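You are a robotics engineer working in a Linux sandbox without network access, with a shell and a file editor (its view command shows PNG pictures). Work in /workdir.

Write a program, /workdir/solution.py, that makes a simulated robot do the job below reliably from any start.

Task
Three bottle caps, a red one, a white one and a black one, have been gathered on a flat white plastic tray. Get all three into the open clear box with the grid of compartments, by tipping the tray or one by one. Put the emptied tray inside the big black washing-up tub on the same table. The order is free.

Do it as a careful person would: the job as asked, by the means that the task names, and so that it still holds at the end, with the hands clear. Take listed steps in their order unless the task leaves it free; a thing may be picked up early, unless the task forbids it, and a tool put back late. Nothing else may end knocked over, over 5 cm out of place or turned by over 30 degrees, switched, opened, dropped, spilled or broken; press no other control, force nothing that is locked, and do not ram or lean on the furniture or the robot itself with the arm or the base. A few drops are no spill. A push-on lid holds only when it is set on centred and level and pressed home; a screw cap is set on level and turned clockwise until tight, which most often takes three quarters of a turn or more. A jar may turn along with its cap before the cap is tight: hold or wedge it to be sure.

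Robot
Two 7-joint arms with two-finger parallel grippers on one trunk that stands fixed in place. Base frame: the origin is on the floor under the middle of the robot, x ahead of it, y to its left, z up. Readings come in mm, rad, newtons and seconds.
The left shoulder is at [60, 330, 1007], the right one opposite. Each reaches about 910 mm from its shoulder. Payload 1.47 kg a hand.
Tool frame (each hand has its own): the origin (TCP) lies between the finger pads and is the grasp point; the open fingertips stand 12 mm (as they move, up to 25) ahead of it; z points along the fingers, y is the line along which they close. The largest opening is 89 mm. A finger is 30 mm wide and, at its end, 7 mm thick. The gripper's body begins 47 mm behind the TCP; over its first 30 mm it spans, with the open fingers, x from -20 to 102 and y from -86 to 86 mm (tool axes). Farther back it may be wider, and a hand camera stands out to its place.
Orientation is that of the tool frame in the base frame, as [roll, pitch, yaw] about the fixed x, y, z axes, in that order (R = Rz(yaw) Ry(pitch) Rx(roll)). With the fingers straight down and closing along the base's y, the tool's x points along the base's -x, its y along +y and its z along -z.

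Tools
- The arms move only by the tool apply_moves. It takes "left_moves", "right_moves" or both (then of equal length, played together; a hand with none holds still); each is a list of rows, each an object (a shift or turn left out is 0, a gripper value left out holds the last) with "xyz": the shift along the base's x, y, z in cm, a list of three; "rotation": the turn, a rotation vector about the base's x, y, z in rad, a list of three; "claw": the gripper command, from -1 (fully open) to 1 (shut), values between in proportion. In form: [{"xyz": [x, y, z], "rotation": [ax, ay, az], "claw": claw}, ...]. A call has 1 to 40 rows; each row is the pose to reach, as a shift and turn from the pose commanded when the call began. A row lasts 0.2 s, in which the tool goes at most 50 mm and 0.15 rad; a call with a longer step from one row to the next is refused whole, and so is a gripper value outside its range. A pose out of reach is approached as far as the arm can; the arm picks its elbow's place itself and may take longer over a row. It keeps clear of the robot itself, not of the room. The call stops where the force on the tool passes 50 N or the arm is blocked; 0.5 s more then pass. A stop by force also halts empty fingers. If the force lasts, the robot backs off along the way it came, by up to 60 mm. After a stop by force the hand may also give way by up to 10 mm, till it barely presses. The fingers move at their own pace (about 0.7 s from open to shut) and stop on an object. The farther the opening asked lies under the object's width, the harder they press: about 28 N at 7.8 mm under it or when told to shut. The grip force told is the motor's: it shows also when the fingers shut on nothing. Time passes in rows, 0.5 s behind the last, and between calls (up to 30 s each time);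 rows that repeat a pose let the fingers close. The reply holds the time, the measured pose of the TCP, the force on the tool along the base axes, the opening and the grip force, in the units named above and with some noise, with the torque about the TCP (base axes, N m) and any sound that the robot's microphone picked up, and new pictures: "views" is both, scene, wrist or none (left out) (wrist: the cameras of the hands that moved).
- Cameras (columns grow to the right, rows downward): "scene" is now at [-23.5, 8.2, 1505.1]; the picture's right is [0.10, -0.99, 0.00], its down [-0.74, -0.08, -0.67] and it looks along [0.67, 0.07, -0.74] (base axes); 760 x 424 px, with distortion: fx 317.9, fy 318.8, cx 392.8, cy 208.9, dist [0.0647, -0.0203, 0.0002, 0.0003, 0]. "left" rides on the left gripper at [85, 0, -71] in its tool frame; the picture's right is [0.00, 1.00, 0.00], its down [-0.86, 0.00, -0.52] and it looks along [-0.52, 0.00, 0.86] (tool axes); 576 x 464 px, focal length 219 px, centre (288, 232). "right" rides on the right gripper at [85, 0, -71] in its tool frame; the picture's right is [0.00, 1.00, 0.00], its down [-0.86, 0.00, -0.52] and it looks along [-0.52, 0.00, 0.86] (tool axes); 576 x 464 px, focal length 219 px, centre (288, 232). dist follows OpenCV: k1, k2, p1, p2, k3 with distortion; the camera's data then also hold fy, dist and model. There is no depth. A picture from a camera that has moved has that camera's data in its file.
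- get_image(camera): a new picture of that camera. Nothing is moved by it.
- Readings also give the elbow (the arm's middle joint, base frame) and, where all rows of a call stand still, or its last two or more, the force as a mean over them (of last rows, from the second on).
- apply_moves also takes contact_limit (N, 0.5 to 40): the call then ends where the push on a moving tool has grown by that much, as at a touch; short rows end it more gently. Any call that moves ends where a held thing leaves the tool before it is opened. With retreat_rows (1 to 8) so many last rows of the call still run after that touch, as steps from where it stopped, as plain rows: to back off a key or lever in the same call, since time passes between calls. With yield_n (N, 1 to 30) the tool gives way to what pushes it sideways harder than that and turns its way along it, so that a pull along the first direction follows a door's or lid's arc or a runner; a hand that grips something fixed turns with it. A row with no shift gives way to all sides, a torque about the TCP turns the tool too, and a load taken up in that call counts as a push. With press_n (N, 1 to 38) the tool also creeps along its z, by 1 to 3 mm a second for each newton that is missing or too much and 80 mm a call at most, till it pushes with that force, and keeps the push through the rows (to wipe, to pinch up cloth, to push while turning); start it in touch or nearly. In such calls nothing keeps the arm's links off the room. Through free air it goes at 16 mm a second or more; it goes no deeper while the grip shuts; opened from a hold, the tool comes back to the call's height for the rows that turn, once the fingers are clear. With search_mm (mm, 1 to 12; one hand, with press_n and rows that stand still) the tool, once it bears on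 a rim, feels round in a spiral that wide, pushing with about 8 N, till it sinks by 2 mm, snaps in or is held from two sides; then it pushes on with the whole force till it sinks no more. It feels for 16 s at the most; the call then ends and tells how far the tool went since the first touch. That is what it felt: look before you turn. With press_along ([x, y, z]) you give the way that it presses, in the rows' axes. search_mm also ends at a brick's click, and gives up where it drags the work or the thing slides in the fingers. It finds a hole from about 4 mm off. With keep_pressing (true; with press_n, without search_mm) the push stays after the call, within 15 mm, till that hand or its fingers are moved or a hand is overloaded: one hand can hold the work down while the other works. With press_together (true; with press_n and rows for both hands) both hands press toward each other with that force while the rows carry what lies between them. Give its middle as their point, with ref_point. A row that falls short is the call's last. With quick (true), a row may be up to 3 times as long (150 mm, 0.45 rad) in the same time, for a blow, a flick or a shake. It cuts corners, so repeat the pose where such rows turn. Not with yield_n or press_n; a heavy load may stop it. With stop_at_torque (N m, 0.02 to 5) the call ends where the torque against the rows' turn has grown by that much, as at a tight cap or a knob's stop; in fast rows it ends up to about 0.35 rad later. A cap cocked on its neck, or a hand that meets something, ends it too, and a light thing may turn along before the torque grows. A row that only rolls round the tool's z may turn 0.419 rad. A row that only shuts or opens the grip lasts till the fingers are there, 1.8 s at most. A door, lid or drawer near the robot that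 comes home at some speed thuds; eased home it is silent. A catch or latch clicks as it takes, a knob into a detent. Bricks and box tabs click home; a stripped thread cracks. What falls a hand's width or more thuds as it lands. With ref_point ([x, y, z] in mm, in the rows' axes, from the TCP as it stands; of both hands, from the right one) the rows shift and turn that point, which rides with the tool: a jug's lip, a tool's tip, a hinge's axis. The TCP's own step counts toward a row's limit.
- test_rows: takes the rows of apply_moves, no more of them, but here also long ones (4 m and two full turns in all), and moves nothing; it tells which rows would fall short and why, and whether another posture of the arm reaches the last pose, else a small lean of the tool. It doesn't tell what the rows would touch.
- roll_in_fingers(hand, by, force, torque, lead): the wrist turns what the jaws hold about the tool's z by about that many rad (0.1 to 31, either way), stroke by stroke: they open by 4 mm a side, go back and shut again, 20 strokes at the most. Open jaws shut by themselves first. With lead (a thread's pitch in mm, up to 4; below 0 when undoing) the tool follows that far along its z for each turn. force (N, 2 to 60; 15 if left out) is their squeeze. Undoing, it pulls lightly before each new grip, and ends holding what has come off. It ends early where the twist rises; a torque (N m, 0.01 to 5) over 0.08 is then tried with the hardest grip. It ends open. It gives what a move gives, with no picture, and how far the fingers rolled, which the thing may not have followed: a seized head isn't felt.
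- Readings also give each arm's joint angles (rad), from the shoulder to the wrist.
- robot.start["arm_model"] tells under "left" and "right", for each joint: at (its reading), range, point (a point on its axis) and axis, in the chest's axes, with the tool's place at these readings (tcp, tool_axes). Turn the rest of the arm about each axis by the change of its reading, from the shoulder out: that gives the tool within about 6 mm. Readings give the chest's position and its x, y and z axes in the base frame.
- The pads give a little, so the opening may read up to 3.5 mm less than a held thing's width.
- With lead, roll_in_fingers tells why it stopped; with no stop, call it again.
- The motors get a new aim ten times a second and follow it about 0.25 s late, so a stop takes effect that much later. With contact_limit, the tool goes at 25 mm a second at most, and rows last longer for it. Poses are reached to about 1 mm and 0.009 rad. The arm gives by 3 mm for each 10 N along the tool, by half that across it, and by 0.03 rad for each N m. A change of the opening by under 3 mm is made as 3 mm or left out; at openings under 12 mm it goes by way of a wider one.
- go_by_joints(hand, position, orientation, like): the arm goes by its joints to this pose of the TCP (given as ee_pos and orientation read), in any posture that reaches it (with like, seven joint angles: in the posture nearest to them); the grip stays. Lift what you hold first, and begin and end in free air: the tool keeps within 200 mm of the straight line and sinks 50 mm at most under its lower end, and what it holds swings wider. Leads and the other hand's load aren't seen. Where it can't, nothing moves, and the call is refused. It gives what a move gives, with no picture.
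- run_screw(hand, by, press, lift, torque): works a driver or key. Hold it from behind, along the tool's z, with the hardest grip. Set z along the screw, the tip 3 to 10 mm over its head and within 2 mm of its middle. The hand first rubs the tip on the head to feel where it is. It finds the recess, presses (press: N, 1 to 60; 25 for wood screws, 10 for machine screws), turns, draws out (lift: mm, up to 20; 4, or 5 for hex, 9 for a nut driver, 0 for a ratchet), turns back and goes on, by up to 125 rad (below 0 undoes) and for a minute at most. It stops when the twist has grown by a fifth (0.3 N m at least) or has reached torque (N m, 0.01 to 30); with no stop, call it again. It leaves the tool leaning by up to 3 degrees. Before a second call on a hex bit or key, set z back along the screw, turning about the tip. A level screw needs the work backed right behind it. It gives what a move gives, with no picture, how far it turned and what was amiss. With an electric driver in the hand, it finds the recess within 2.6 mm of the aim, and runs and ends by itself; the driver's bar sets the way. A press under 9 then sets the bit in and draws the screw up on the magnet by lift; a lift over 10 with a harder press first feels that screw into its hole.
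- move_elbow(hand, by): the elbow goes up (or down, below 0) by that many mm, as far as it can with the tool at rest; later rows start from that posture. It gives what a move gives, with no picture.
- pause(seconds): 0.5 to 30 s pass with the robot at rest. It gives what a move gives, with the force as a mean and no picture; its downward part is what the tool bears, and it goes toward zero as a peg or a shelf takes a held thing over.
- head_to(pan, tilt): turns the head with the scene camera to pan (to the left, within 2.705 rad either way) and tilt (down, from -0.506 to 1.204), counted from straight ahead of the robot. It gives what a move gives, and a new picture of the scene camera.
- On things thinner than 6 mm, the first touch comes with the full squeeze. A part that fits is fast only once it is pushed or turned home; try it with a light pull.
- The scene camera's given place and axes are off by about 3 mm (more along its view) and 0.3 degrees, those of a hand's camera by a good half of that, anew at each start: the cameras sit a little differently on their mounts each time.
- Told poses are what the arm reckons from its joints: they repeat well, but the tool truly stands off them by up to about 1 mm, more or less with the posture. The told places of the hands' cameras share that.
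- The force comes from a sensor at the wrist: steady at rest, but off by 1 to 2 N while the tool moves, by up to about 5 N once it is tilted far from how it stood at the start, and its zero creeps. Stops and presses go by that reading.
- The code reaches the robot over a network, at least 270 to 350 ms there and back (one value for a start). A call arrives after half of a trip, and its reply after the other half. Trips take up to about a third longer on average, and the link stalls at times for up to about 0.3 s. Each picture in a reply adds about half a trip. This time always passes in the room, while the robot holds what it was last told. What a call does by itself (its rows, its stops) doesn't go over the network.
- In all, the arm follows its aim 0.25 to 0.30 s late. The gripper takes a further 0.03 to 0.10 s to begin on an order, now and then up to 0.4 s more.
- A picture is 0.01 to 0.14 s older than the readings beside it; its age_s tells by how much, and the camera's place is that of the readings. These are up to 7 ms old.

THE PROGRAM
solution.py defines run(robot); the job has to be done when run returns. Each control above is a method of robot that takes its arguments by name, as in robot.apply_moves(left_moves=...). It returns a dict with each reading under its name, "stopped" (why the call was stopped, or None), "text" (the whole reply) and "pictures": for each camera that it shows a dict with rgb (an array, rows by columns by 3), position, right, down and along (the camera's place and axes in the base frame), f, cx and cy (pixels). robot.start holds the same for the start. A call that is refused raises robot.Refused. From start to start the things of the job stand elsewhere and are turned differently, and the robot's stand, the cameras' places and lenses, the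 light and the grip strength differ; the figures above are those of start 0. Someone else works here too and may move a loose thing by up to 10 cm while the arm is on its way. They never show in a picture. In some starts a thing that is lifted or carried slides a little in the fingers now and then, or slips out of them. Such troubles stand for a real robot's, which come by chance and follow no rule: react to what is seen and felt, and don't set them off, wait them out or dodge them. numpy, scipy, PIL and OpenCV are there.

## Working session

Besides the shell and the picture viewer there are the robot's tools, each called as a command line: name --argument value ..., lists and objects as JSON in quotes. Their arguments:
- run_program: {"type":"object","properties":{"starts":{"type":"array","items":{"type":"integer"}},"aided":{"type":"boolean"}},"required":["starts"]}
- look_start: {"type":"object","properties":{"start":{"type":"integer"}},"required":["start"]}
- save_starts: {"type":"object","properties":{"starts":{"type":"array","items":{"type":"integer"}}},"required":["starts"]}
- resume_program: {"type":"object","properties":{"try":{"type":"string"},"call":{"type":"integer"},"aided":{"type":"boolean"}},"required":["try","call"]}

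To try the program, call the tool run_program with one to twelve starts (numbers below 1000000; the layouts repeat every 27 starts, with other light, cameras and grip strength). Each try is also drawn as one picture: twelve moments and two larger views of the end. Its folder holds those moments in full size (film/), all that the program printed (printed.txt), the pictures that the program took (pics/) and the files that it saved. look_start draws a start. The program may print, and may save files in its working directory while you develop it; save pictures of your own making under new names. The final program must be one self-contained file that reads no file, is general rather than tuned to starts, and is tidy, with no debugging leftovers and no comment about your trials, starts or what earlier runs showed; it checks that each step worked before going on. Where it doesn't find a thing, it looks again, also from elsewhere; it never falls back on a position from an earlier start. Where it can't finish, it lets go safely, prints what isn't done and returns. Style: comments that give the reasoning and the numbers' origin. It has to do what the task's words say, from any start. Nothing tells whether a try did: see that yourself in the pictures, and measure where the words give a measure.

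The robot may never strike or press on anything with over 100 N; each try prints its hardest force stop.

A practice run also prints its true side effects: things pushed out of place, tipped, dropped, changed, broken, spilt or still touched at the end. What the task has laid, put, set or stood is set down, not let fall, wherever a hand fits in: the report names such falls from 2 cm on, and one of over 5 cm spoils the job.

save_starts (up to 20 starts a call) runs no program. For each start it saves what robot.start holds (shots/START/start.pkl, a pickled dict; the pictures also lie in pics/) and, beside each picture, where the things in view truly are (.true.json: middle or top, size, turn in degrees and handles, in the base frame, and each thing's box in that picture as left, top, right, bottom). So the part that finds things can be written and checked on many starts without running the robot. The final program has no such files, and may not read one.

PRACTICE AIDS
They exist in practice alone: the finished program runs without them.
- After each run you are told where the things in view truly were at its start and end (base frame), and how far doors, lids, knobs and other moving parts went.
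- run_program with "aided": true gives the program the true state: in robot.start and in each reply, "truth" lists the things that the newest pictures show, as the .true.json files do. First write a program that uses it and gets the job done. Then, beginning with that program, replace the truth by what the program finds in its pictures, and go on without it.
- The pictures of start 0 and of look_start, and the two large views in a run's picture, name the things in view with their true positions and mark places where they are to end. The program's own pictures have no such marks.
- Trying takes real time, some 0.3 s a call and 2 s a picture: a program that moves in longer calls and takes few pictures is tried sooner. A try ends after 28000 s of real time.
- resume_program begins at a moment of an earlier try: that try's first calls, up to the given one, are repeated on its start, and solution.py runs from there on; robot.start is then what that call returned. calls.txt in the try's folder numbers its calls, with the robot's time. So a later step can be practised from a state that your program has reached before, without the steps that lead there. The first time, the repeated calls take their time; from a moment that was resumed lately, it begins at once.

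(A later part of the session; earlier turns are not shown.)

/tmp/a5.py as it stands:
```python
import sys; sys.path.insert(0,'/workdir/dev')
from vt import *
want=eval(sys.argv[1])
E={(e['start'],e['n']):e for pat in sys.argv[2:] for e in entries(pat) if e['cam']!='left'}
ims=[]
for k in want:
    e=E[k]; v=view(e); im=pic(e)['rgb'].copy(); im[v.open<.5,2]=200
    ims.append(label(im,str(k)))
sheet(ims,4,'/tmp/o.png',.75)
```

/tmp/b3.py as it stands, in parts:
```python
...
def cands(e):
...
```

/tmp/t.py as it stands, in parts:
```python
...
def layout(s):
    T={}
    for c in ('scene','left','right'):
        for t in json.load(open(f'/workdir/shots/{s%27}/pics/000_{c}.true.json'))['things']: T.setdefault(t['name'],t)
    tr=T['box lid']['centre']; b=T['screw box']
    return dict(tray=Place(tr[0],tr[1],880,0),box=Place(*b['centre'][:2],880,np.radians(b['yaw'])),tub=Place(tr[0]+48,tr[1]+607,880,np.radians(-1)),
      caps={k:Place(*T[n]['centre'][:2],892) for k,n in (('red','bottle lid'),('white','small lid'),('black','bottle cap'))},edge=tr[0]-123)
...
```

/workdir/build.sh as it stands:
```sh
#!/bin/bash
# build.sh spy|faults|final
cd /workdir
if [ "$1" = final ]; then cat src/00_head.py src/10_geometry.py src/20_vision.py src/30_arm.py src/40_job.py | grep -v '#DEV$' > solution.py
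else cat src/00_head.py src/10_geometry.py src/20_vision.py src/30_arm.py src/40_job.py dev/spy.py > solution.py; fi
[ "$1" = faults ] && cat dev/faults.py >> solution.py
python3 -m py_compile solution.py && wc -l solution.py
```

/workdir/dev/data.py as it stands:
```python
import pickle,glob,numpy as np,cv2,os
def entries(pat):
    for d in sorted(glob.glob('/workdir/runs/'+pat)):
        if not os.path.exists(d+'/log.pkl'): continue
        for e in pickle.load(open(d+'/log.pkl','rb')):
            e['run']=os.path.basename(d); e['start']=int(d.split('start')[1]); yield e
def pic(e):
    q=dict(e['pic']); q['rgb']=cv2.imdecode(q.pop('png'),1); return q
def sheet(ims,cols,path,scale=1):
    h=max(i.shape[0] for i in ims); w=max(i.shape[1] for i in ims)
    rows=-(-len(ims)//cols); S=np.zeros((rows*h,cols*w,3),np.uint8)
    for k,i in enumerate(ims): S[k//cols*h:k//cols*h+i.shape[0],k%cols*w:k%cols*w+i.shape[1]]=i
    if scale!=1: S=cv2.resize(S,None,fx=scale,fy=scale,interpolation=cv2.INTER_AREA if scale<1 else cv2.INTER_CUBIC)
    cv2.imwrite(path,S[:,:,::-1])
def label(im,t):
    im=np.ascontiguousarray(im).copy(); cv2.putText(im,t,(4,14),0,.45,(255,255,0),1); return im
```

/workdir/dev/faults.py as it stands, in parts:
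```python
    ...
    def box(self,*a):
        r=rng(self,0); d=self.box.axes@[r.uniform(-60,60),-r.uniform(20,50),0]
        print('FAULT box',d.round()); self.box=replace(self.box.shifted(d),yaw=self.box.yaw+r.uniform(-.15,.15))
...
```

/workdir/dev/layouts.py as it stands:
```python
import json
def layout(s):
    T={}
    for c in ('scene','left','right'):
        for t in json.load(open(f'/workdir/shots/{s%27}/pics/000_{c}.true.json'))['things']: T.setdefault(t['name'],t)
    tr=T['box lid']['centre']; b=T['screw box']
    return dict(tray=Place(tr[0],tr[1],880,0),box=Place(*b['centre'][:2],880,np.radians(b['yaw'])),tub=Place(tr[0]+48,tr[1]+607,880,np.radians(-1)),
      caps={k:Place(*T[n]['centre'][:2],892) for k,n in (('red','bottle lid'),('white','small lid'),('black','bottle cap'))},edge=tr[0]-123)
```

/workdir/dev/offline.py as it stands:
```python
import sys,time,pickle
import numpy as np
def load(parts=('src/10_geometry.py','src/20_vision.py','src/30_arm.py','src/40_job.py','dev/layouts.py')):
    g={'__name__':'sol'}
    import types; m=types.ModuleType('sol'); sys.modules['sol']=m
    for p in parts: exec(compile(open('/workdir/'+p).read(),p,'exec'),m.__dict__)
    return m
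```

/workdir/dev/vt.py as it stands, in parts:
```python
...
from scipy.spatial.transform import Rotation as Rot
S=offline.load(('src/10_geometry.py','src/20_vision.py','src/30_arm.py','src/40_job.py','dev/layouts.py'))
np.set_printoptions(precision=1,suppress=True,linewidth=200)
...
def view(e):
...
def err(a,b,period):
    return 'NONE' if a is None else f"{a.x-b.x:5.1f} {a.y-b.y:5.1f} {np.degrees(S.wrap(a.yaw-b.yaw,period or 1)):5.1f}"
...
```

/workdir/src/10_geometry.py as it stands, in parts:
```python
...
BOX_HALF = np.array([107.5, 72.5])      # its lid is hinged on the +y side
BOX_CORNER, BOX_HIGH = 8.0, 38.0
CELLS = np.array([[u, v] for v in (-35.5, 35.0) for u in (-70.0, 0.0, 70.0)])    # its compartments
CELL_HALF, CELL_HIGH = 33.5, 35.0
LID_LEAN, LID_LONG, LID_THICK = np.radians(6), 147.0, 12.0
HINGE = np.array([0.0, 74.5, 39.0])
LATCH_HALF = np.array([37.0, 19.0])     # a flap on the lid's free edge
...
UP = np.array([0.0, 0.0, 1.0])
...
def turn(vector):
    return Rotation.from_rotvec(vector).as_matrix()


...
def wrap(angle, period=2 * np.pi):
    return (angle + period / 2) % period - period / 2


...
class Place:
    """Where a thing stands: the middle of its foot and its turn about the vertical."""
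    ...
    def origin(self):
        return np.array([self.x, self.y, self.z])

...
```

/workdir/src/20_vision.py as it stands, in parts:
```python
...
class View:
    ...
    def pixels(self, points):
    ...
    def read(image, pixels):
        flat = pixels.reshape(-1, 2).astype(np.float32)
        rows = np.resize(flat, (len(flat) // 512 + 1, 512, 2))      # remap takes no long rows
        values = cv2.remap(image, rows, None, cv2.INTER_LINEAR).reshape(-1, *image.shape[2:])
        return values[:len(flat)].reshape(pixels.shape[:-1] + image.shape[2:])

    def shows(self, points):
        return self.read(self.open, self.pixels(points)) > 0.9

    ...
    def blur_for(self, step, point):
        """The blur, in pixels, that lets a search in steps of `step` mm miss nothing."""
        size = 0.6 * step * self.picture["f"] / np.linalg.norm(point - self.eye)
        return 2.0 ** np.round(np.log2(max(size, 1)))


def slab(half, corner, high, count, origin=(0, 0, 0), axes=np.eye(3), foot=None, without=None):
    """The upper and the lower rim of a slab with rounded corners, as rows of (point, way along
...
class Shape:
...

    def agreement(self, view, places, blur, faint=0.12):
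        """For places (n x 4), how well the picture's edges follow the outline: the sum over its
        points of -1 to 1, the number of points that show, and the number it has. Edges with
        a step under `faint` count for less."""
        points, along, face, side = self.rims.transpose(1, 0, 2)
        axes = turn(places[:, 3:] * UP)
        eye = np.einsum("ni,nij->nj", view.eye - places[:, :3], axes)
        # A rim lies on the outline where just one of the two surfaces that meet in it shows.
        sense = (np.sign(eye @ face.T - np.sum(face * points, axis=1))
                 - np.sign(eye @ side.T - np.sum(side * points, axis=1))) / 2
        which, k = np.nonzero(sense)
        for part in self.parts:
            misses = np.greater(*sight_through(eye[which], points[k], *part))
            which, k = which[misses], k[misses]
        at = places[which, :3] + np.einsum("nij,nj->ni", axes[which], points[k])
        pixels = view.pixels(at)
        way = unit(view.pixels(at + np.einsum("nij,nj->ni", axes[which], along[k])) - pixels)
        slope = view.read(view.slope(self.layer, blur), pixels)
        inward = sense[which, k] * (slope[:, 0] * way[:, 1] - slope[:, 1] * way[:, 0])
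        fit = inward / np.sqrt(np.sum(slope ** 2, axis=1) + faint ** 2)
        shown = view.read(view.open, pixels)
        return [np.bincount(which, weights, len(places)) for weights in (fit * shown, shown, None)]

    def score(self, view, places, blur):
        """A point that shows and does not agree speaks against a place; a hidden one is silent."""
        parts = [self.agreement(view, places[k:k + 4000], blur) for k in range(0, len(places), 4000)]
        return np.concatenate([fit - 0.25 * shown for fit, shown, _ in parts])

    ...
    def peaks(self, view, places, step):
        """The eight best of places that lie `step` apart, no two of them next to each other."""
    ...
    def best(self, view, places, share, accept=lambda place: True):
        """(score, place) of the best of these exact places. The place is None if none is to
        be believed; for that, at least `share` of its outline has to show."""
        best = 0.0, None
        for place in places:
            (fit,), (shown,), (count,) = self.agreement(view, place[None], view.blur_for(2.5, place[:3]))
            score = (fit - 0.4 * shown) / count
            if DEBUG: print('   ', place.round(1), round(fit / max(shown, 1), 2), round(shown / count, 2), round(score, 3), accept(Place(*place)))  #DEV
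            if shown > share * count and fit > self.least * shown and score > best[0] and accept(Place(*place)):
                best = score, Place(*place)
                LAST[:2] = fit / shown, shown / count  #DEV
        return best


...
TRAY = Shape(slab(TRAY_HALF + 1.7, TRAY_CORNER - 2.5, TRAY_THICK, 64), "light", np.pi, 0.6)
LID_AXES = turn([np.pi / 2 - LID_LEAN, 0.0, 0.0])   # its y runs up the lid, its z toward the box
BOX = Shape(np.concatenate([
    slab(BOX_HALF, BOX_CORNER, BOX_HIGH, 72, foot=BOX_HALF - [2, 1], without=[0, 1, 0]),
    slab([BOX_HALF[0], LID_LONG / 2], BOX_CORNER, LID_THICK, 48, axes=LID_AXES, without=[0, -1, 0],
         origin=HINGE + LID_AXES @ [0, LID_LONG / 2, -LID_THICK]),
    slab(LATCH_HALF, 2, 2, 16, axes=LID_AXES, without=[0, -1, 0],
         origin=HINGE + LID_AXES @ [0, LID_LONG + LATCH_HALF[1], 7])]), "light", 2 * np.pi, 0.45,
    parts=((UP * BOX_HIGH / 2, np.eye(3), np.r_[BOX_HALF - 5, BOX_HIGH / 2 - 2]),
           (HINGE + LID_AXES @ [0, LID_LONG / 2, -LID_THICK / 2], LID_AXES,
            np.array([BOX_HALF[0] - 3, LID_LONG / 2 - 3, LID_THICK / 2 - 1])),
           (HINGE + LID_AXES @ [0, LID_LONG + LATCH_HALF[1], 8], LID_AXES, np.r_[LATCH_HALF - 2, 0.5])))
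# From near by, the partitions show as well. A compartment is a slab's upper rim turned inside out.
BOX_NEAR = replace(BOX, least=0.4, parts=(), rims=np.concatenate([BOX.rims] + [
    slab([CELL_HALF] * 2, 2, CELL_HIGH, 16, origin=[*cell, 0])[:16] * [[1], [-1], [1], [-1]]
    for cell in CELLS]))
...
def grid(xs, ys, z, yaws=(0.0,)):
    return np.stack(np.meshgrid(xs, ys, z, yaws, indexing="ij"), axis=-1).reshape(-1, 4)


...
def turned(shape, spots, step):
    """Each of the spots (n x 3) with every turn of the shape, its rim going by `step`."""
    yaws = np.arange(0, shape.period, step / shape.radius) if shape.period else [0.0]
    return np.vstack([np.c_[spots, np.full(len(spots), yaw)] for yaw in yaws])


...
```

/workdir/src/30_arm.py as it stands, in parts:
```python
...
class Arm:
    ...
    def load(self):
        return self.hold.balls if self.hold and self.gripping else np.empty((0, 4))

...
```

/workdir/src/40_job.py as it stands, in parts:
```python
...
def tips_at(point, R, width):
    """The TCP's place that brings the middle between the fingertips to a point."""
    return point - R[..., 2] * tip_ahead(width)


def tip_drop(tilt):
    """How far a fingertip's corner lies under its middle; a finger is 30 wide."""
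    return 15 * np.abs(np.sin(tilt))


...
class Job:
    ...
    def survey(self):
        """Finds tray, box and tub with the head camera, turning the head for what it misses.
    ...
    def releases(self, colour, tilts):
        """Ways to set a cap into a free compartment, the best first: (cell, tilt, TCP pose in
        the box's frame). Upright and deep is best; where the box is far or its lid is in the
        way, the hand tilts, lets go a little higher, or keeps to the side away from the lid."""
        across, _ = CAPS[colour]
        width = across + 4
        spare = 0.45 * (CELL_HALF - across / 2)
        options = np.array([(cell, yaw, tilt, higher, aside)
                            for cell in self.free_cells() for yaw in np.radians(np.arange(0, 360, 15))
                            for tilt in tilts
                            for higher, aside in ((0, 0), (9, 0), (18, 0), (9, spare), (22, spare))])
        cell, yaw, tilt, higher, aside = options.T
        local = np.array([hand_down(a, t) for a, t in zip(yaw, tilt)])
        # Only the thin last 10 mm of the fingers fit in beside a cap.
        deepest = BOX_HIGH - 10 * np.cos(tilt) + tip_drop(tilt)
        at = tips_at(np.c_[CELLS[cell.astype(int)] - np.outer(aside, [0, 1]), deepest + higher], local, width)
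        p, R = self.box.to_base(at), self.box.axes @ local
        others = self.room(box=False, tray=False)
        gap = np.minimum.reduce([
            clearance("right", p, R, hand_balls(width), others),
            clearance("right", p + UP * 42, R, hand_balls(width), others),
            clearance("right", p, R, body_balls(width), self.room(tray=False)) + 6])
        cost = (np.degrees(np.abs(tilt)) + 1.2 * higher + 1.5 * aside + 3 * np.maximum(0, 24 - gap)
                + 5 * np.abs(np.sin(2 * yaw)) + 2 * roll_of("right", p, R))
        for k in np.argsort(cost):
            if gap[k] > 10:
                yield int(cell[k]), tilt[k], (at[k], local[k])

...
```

```bash
cd /workdir && python3 - <<'E'
p='src/20_vision.py'; s=open(p).read()
old=s[s.index("LID_AXES = turn"):s.index("# From near by")]
new='''LID_AXES = turn([np.pi / 2 - LID_LEAN, 0.0, 0.0])   # its y runs up the lid, its z toward the box
LID_AT = HINGE + LID_AXES @ [0, LID_LONG / 2, -LID_THICK]
LATCH_AT = HINGE + LID_AXES @ [0, LID_LONG + LATCH_HALF[1], 7]
LID_HALF = np.array([BOX_HALF[0], LID_LONG / 2])
# The box agrees by 0.78 or more; turned the wrong way, parts of it still give about 0.6.
BOX = Shape(
    np.concatenate([slab(BOX_HALF, BOX_CORNER, BOX_HIGH, 72, foot=BOX_HALF - [2, 1], without=[0, 1, 0]),
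                    slab(LID_HALF, BOX_CORNER, LID_THICK, 48, LID_AT, LID_AXES, without=[0, -1, 0]),
                    slab(LATCH_HALF, 2, 2, 16, LATCH_AT, LID_AXES, without=[0, -1, 0])]),
    "light", 2 * np.pi, 0.66,
    parts=((UP * BOX_HIGH / 2, np.eye(3), np.r_[BOX_HALF - 5, BOX_HIGH / 2 - 2]),
           (LID_AT + LID_AXES[:, 2] * LID_THICK / 2, LID_AXES, np.r_[LID_HALF - 3, LID_THICK / 2 - 1]),
           (LATCH_AT + LID_AXES[:, 2], LID_AXES, np.r_[LATCH_HALF - 2, 0.5])))
'''
s=s.replace(old,new)
open(p,'w').write(s)
E
cat > /tmp/b6.py <<'E'
import sys; sys.path.insert(0,'/workdir/dev')
from vt import *
from multiprocessing import Pool
import io,contextlib
E=[e for e in pickle.load(open('/tmp/survey.pkl','rb')) if e['cam']=='scene']
def go(e):
    v=view(e); L=S.layout(e['start']); t=time.process_time(); z=880.; step=12.
    spots=S.grid(np.arange(380,1000,step),np.arange(-750,750,step),z)[:,:3]; spots=spots[v.shows(spots)]
    smooth=v.read(cv2.medianBlur(v.layers['light'],5),v.pixels(spots)); table=np.median(smooth)
    likely=(smooth>table+.15)&(np.linalg.norm(spots-L['tray'].origin,axis=1)>150)
    P=np.array(list(S.BOX.peaks(v,S.turned(S.BOX,spots[likely],1.5*step),step))); b=L['box']
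    ok=(np.linalg.norm(P[:,:2]-b.origin[:2],axis=1)<22)&(np.abs(S.wrap(P[:,3]-b.yaw))<.15)
    f,s,c=S.BOX.agreement(v,P,1.); r=f/s; fl=np.argmax(np.where(ok,-9,r))
    return (np.argmax(ok) if ok.any() else 9),f"{e['start']%27} {e['start']} true {r[ok].max(initial=0):.2f} false {r[fl]:.2f} ({err(S.Place(*P[fl]),b,2*np.pi)}) best {err(S.BOX.best(v,P,.6)[1],b,2*np.pi)} cpu {time.process_time()-t:.0f}",r[ok].max(initial=0)-r[fl]
with Pool(2) as p: R=p.map(go,E)
import collections; print(collections.Counter(r[0] for r in R))
for r in sorted(R,key=lambda r:(-r[0],r[2]))[:22]: print(r[0],r[1])
E
time python3 /tmp/b6.py
```

```text
Still running in the background as job /tmp/bash_jobs.1000/88da1b9b810a (pid 6915).
```

```bash
cat /tmp/bash_jobs.1000/88da1b9b810a/stdout /tmp/bash_jobs.1000/88da1b9b810a/stderr
```

```text
Counter({np.int64(0): 72, np.int64(1): 1, np.int64(2): 1})
2 11 200 true 0.81 false 0.57 ( 37.1  38.0  86.6) best   6.8   0.9   0.7 cpu 17
1 11 119 true 0.79 false 0.57 ( 33.8  38.0  84.4) best   4.9   3.9   1.5 cpu 26
0 0 108 true 0.79 false 0.65 (  0.0  13.0 -174.7) best   2.2  -0.5   1.3 cpu 29
0 1 1 true 0.82 false 0.63 ( -0.8  -0.5 179.5) best  -0.4  -0.5   0.1 cpu 27
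0 0 54 true 0.82 false 0.63 ( 10.1  15.6 -175.8) best  12.0   4.4   1.6 cpu 26
0 21 129 true 0.90 false 0.70 ( 81.2  14.0  -1.3) best  11.5  -2.5   0.7 cpu 27
0 0 81 true 0.81 false 0.61 (  0.0  10.8 -176.6) best   1.5  -1.6   1.3 cpu 26
0 4 4 true 0.79 false 0.58 (152.1 -103.8 -131.9) best   5.9  -6.6   1.1 cpu 28
0 13 202 true 0.82 false 0.59 ( 10.1   0.1 -179.7) best  10.1  -1.0   0.2 cpu 20
0 22 22 true 0.85 false 0.62 (-68.8  26.2   1.1) best  -0.1  -3.4   0.1 cpu 19
0 1 109 true 0.83 false 0.60 ( -3.8   5.5 179.6) best  -3.4   4.8  -0.9 cpu 25
0 18 126 true 0.84 false 0.61 (288.0  79.4 143.8) best   3.0   1.0  -0.4 cpu 29
0 0 27 true 0.84 false 0.60 (  7.5  12.6 -176.3) best   9.0  -0.5   0.7 cpu 28
0 4 4 true 0.78 false 0.55 (-40.2   5.4  89.3) best   6.6  -6.6   0.7 cpu 31
0 22 22 true 0.85 false 0.61 (-68.0  26.2   1.0) best  -0.5  -3.0   0.1 cpu 22
0 15 42 true 0.86 false 0.62 (158.5 776.6  56.4) best   5.9   4.9  -0.8 cpu 27
0 17 125 true 0.87 false 0.63 ( 64.8  -5.9  -1.3) best  -5.0   2.4   0.6 cpu 23
0 12 39 true 0.94 false 0.70 (184.4 -88.6 -166.2) best   0.6  -3.5  -0.2 cpu 30
0 7 7 true 0.87 false 0.63 (130.4 724.8 -121.5) best   5.1  -4.6  -0.1 cpu 29
0 17 44 true 0.89 false 0.65 ( 72.2  -7.0  -1.3) best   4.4   0.9   0.0 cpu 26
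0 4 112 true 0.79 false 0.54 (151.8 -94.8 -132.1) best   4.8   2.4   1.2 cpu 30
0 4 112 true 0.79 false 0.54 (151.8 -94.8 -132.1) best   4.8   2.4   1.2 cpu 28

real	16m40.102s
user	30m58.480s
sys	0m57.129s
```

```bash
cd /workdir && python3 - <<'E'
p='src/20_vision.py'; s=open(p).read()
s=s.replace("def agreement(self, view, places, blur, faint=0.12):","def agreement(self, view, places, blur, faint=0.12, parts=()):")
s=s.replace('''        a step under `faint` count for less."""''','''        a step under `faint` count for less; points before or behind `parts` do not count."""''')
s=s.replace("        for part in self.parts:\n","        for part in parts:\n")
s=s.replace('''            (fit,), (shown,), (count,) = self.agreement(view, place[None], view.blur_for(2.5, place[:3]))
''','''            blur = view.blur_for(2.5, place[:3])
            (fit,), (shown,), (count,) = self.agreement(view, place[None], blur, parts=self.parts)
''')
s=s.replace('''        parts = [self.agreement(view, places[k:k + 4000], blur) for k in range(0, len(places), 4000)]
        return np.concatenate([fit - 0.25 * shown for fit, shown, _ in parts])''','''        batches = [self.agreement(view, places[k:k + 4000], blur) for k in range(0, len(places), 4000)]
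        return np.concatenate([fit - 0.25 * shown for fit, shown, _ in batches])''')
open(p,'w').write(s)
E
cat > /tmp/b7.py <<'E'
import sys; sys.path.insert(0,'/workdir/dev')
from vt import *
import collections
E=[e for e in pickle.load(open('/tmp/survey.pkl','rb')) if e['cam']=='scene']; R=pickle.load(open('/tmp/cands.pkl','rb'))
rows=[]
for e,(table,P) in zip(E,R):
    v=view(e); b=S.layout(e['start'])['box']; P=np.array(P[:8])
    ok=(np.linalg.norm(P[:,:2]-b.origin[:2],axis=1)<22)&(np.abs(S.wrap(P[:,3]-b.yaw))<.15)
    f,s,c=S.BOX.agreement(v,P,1.,parts=S.BOX.parts); r=f/s; fl=np.argmax(np.where(ok,-9,r))
    rows.append((r[ok].max(initial=0)-r[fl],np.argmax(ok),r[ok].max(initial=0),f"{e['start']%27} {e['start']} true {r[ok].max(initial=0):.2f} false {r[fl]:.2f} ({err(S.Place(*P[fl]),b,2*np.pi)}) best {err(S.BOX.best(v,P,.6)[1],b,2*np.pi)}"))
print(collections.Counter(r[1] for r in rows), min(r[2] for r in rows))
for r in sorted(rows)[:12]: print(round(r[0],2),r[1],r[3])
E
python3 /tmp/b7.py
```

```text
Counter({np.int64(0): 72, np.int64(2): 1, np.int64(1): 1}) 0.7794089053622258
0.13 0 0 108 true 0.79 false 0.66 ( -0.4  12.6 -175.1) best   2.2  -0.5   1.3
0.14 0 21 129 true 0.90 false 0.76 ( 80.5  11.8  -3.9) best  12.6  -2.5   0.1
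0.18 0 1 1 true 0.82 false 0.63 ( -0.8  -0.5 179.2) best  -0.8  -0.1  -0.3
0.19 0 0 81 true 0.81 false 0.62 ( -0.4  10.0 -177.0) best   1.5  -1.6   1.3
0.19 0 0 54 true 0.82 false 0.62 ( 10.5  15.2 -176.3) best  12.0   4.4   1.6
0.22 0 1 109 true 0.82 false 0.60 ( -3.8   5.1 179.3) best  -3.8   4.4  -0.5
0.22 0 22 22 true 0.85 false 0.62 (-68.4  25.5   1.4) best  -0.5  -3.0   0.1
0.22 0 13 202 true 0.82 false 0.59 ( 10.1   0.1 -179.7) best  10.9  -0.6   0.5
0.23 0 0 27 true 0.84 false 0.61 (  7.5  12.2 -176.4) best   9.0  -0.5   0.7
0.23 0 11 200 true 0.80 false 0.57 ( 37.1  38.4  86.8) best   6.4   0.5   0.0
0.23 0 22 22 true 0.85 false 0.62 (-68.4  25.9   1.4) best  -0.1  -3.0   0.1
0.23 0 18 126 true 0.84 false 0.61 (288.0  79.0 143.8) best   3.0   1.0  -0.2
```

```bash
cd /workdir && sed -n 17,92p runs/020_start204/log.txt | grep -v "take_cap" | cut -c1-170; python3 /tmp/a5.py "[(204,n) for n in $(grep 'picture right \(box_has\|put_cap\|look_down_at<search\)' runs/020_start204/log.txt | cut -d' ' -f1 | tr '\n' ',' | sed 's/^/[/; s/$/]/')]" '020_start204'
```

```text
19 move<travel<carry 47.5 r [626.8, -349.7, 984.4] [-0.1, 0.3, 0.0, 1.7, 0.0, 1.1, -0.0] 44.8 16.6 [-0.2, -0.1, -0.3]  
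20 move<travel<carry 50.2 r [698.4, -222.2, 975.0] [0.1, 0.6, 0.1, 1.2, -0.1, 1.3, -0.4] 44.8 16.3 [-0.4, -0.3, 0.0]  
21 picture right box_has_stayed<put_cap<new
22 back_off<box_has_stayed<put_cap 54.9 r [697.5, -222.3, 1104.5] [0.1, 0.8, 0.1, 0.4, -0.1, 1.8, -0.4] 44.8 17.0 [-0.3, -0.2, -0.1]  
23 picture right box_has_stayed<put_cap<new
25 move<travel<carry 58.6 r [722.0, -155.9, 974.4] [0.2, 0.8, 0.1, 0.9, -0.0, 1.4, -0.3] 44.8 16.9 [-0.4, 0.0, -0.1]  
26 picture right box_has_stayed<put_cap<new
27 move<put_cap<new 60.9 r [722.1, -155.5, 976.1] [0.2, 0.8, 0.1, 0.9, -0.0, 1.4, -0.3] 44.8 16.9 [-0.3, 0.0, 0.7]  
28 feel<put_cap<new 64.9 r [721.9, -155.1, 930.9] [0.2, 0.8, 0.1, 1.1, -0.0, 1.3, -0.3] 44.8 16.5 [-0.2, -0.1, 0.8]  
29 fingers<put_cap<new 66.3 r [721.6, -155.0, 930.3] [0.2, 0.8, 0.1, 1.1, -0.0, 1.3, -0.3] 49.6 0.0 [-0.3, 0.1, 0.1]  
29 MOVED screw box [ 0. -1.  0.]
30 move<put_cap<new 68.4 r [721.9, -155.0, 974.4] [0.2, 0.8, 0.1, 0.9, -0.1, 1.4, -0.3] 49.2 0.1 [-0.1, 0.0, -1.5]  
30 MOVED screw box [-1. -4. 24.]
31 MOVED screw box [ 0. -1.  0.]
31 picture right put_cap<new<move_cap
32 back_off<move_cap<move_caps 70.7 r [721.8, -155.2, 1004.7] [0.2, 0.8, 0.1, 0.8, -0.1, 1.5, -0.3] 50.0 0.0 [-0.3, -0.2, -0.2]  
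32 MOVED screw box [ -5.   3. -24.]
32 MOVED screw box latch [ 2. -3.  0.]
34 move<travel<look_down_at 72.7 r [668.8, -185.9, 1028.4] [0.1, 0.3, 0.1, 1.6, 0.1, 1.0, -0.3] 50.0 0.0 [-0.2, 0.1, 0.1]  
35 fingers<travel<look_down_at 74.3 r [669.0, -185.5, 1028.7] [0.1, 0.3, 0.1, 1.6, 0.1, 1.0, -0.3] 88.8 0.0 [-0.2, 0.0, 0.0]  
36 picture right look_down_at<search_cap<move_cap
38 move<travel<look_down_at 79.2 r [722.5, -131.3, 1028.0] [0.1, 0.6, 0.2, 1.1, 0.1, 1.2, -0.6] 88.8 0.1 [-0.3, -0.1, 0.2]  
39 picture right look_down_at<search_cap<move_cap
50 move<travel<carry 100.0 r [737.5, -251.9, 982.9] [0.1, 0.5, 0.0, 1.4, 0.0, 1.0, -0.1] 40.3 17.1 [-0.3, -0.4, 0.1]  
51 move<travel<carry 102.2 r [766.4, -122.7, 974.3] [0.2, 0.8, 0.1, 0.9, -0.0, 1.1, -0.2] 40.3 17.1 [-0.3, -0.1, 0.0]  
52 picture right box_has_stayed<put_cap<new
53 move<put_cap<new 104.5 r [767.3, -123.1, 975.3] [0.2, 0.8, 0.1, 0.9, -0.0, 1.1, -0.2] 40.3 16.7 [-0.3, -0.1, 0.2]  
54 feel<put_cap<new 108.4 r [767.2, -122.8, 934.9] [0.2, 0.8, 0.1, 1.0, -0.0, 1.0, -0.2] 40.3 16.5 [-0.2, -0.1, -0.1]  
55 fingers<put_cap<new 109.8 r [767.5, -122.2, 934.8] [0.2, 0.8, 0.1, 1.0, -0.0, 1.0, -0.2] 45.9 0.1 [-0.4, 0.1, 0.2]  
56 move<put_cap<new 111.9 r [766.9, -122.7, 974.9] [0.2, 0.8, 0.1, 1.0, -0.0, 1.1, -0.2] 45.9 0.0 [-0.4, -0.2, 0.2]  
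57 picture right put_cap<new<move_cap
68 move<travel<carry 130.6 r [823.0, -92.1, 974.0] [0.2, 0.9, 0.2, 1.0, -0.0, 0.7, -0.2] 31.1 17.2 [-0.2, -0.4, -0.1]  
69 picture right box_has_stayed<put_cap<new
70 move<put_cap<new 132.9 r [822.8, -91.1, 974.8] [0.2, 0.9, 0.2, 1.0, -0.0, 0.8, -0.2] 31.1 16.9 [-0.6, -0.2, 0.3]  
71 feel<put_cap<new 136.6 r [823.9, -90.5, 938.3] [0.2, 0.9, 0.2, 1.0, -0.0, 0.7, -0.2] 31.1 16.9 [-0.2, -0.2, 0.3]  
72 fingers<put_cap<new 138.0 r [823.9, -90.6, 938.7] [0.2, 0.9, 0.2, 1.0, -0.0, 0.7, -0.2] 35.5 0.3 [-0.2, -0.5, 0.9]  
73 move<put_cap<new 139.9 r [823.7, -90.8, 974.4] [0.2, 0.9, 0.2, 1.0, -0.0, 0.8, -0.2] 35.5 0.2 [-0.1, -0.1, 0.1]  
74 picture right put_cap<new<move_cap
76 move<travel<look_down_at 144.0 r [574.3, -314.2, 1058.3] [-0.0, -0.1, 0.0, 2.0, -0.0, 1.0, 0.0] 35.5 0.0 [-0.4, -0.2, 0.0]  
77 fingers<travel<look_down_at 145.6 r [574.7, -313.9, 1058.4] [-0.0, -0.1, 0.0, 2.0, -0.0, 1.0, 0.0] 88.8 0.0 [-0.2, -0.1, 0.1]  
78 picture right look_down_at<look_at_tray<move_tray
79 fingers<travel<slide_tray 147.9 r [574.7, -313.9, 1058.4] [-0.0, -0.1, 0.0, 2.0, -0.0, 1.0, 0.0] 63.6 0.1 [-0.4, -0.3, 0.1]  
81 move<travel<slide_tray 150.7 r [753.9, -356.1, 940.4] [-0.0, 0.7, 0.0, 1.1, -0.0, 1.2, -0.0] 63.6 0.1 [-0.4, -0.1, 0.7]  
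82 move<slide_tray<bring_tray_to_edge 152.1 r [753.5, -354.7, 922.4] [-0.0, 0.7, 0.0, 1.2, -0.0, 1.1, -0.0] 63.6 0.1 [-0.3, -0.2, 0.1]  
83 feel<feel_table<slide_tray 154.3 r [753.9, -354.8, 914.2] [-0.0, 0.7, 0.0, 1.2, -0.0, 1.1, -0.0] 63.6 0.3 [-1.0, 0.0, 1.0] stopped in row 7 (right hand): the force on 
84 back_off<move_tray 155.9 r [753.4, -355.0, 944.4] [-0.0, 0.7, 0.0, 1.1, -0.0, 1.2, -0.0] 63.6 0.1 [-0.5, -0.1, -0.2]  
86 move<travel<withdraw 160.8 r [289.4, -489.7, 1230.2] [-0.3, -0.5, -0.2, 1.7, -0.1, 1.9, 0.1] 63.6 0.0 [0.0, -0.4, 0.0]  
87 survey<move_tray 162.1 r [290.3, -489.8, 1229.4] [-0.3, -0.5, -0.2, 1.7, -0.1, 1.9, 0.1] 63.6 0.1 [-0.3, -0.2, 0.0]  
87 picture scene survey<move_tray
89 move<travel<look_down_at 172.0 r [572.8, -318.1, 1058.2] [-0.0, -0.1, 0.0, 2.0, -0.0, 1.0, 0.0] 63.6 0.0 [-0.4, -0.3, -0.1]  
90 fingers<travel<look_down_at 173.4 r [573.1, -317.9, 1058.6] [-0.0, -0.1, 0.0, 2.0, -0.0, 1.0, 0.0] 88.8 0.0 [-0.4, -0.3, 0.0]  
91 picture right look_down_at<look_at_tray<survey
92 fingers<travel<slide_tray 175.8 r [573.1, -317.9, 1058.6] [-0.0, -0.1, 0.0, 2.0, 0.0, 1.0, 0.0] 63.6 0.0 [-0.4, -0.3, 0.0]  
94 move<travel<slide_tray 178.6 r [784.6, -317.7, 941.2] [-0.0, 0.7, 0.0, 1.2, -0.0, 1.0, 0.0] 63.6 0.1 [-0.4, -0.3, 0.2]  
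95 move<slide_tray<bring_tray_to_edge 180.0 r [784.7, -318.7, 924.6] [0.0, 0.7, 0.0, 1.2, -0.0, 0.9, 0.0] 63.6 0.1 [-0.3, -0.2, 0.2]  
96 feel<feel_table<slide_tray 183.8 r [784.5, -317.9, 904.1] [0.0, 0.8, 0.0, 1.2, -0.0, 0.9, 0.0] 63.6 0.5 [-0.8, -0.6, 1.0] stopped in row 15 (right hand): the force on 
97 move<slide_tray<bring_tray_to_edge 185.0 r [785.1, -317.8, 906.5] [-0.0, 0.8, 0.0, 1.2, -0.0, 0.9, 0.0] 63.6 0.0 [-0.4, -0.1, 0.1]  
98 picture scene head_view<check_tray<slide_tray
99 move<slide_tray<bring_tray_to_edge 189.1 r [699.3, -318.2, 907.2] [-0.0, 0.4, 0.0, 1.7, -0.0, 0.7, 0.0] 63.6 0.4 [0.1, -0.3, 0.8]  
100 move<slide_tray<bring_tray_to_edge 190.9 r [707.4, -318.0, 942.4] [-0.0, 0.4, 0.0, 1.6, -0.0, 0.8, 0.0] 63.6 0.0 [-0.4, -0.3, 0.0]  
```

View /tmp/o.png

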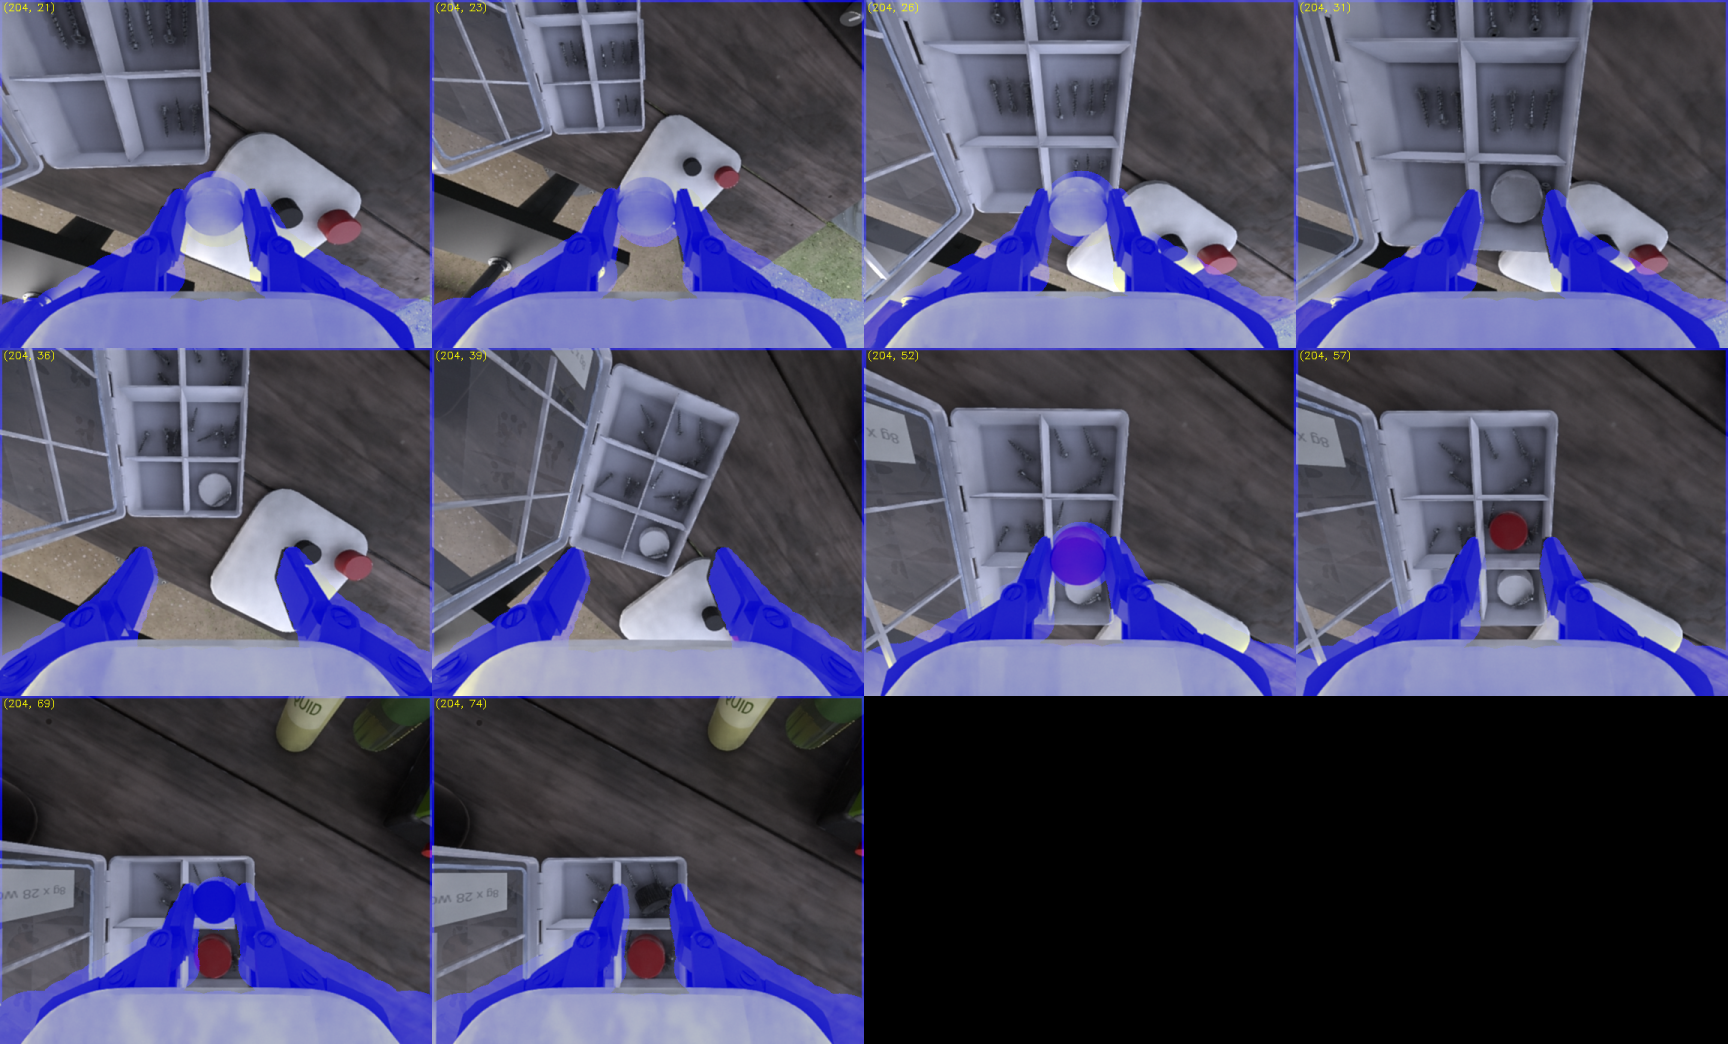

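```bash
cd /workdir && python3 - <<'E'
p='src/40_job.py'; s=open(p).read()
old=s[s.index("        # Only the thin last 10 mm"):s.index("        at = tips_at(np.c_[CELLS[cell.astype")]
new='''        # The fingers are 7 mm thick at their ends and thicken by 1 mm in 5, so 10 mm of them fit
        # in at most. Opened, they must not wedge between two walls: they would lift the box.
        skew = np.abs(wrap(yaw, np.pi / 2))
        slack = 2 * CELL_HALF - 2 - (width + 14) * np.cos(skew) - 30 * np.sin(skew)
        higher = np.maximum(higher, 10 - np.clip(2.5 * slack, 1, 10))
        deepest = BOX_HIGH - 10 * np.cos(tilt) + tip_drop(tilt)
'''
s=s.replace(old,new)
open(p,'w').write(s)
E
grep -h "MOVED screw box \[" runs/01[1-7]*/log.txt runs/020*/log.txt | awk '{print}' | sed 's/.*\[//; s/\]//' | awk '{ if ($3>1 || $3<-1) print }' | head; grep -l "MOVED screw box \[.* [0-9][0-9]\.\]" runs/*/log.txt; ./build.sh faults
```

```text
-1. -4. 24.
 -5.   3. -24.
runs/020_start204/log.txt
1610 solution.py
```

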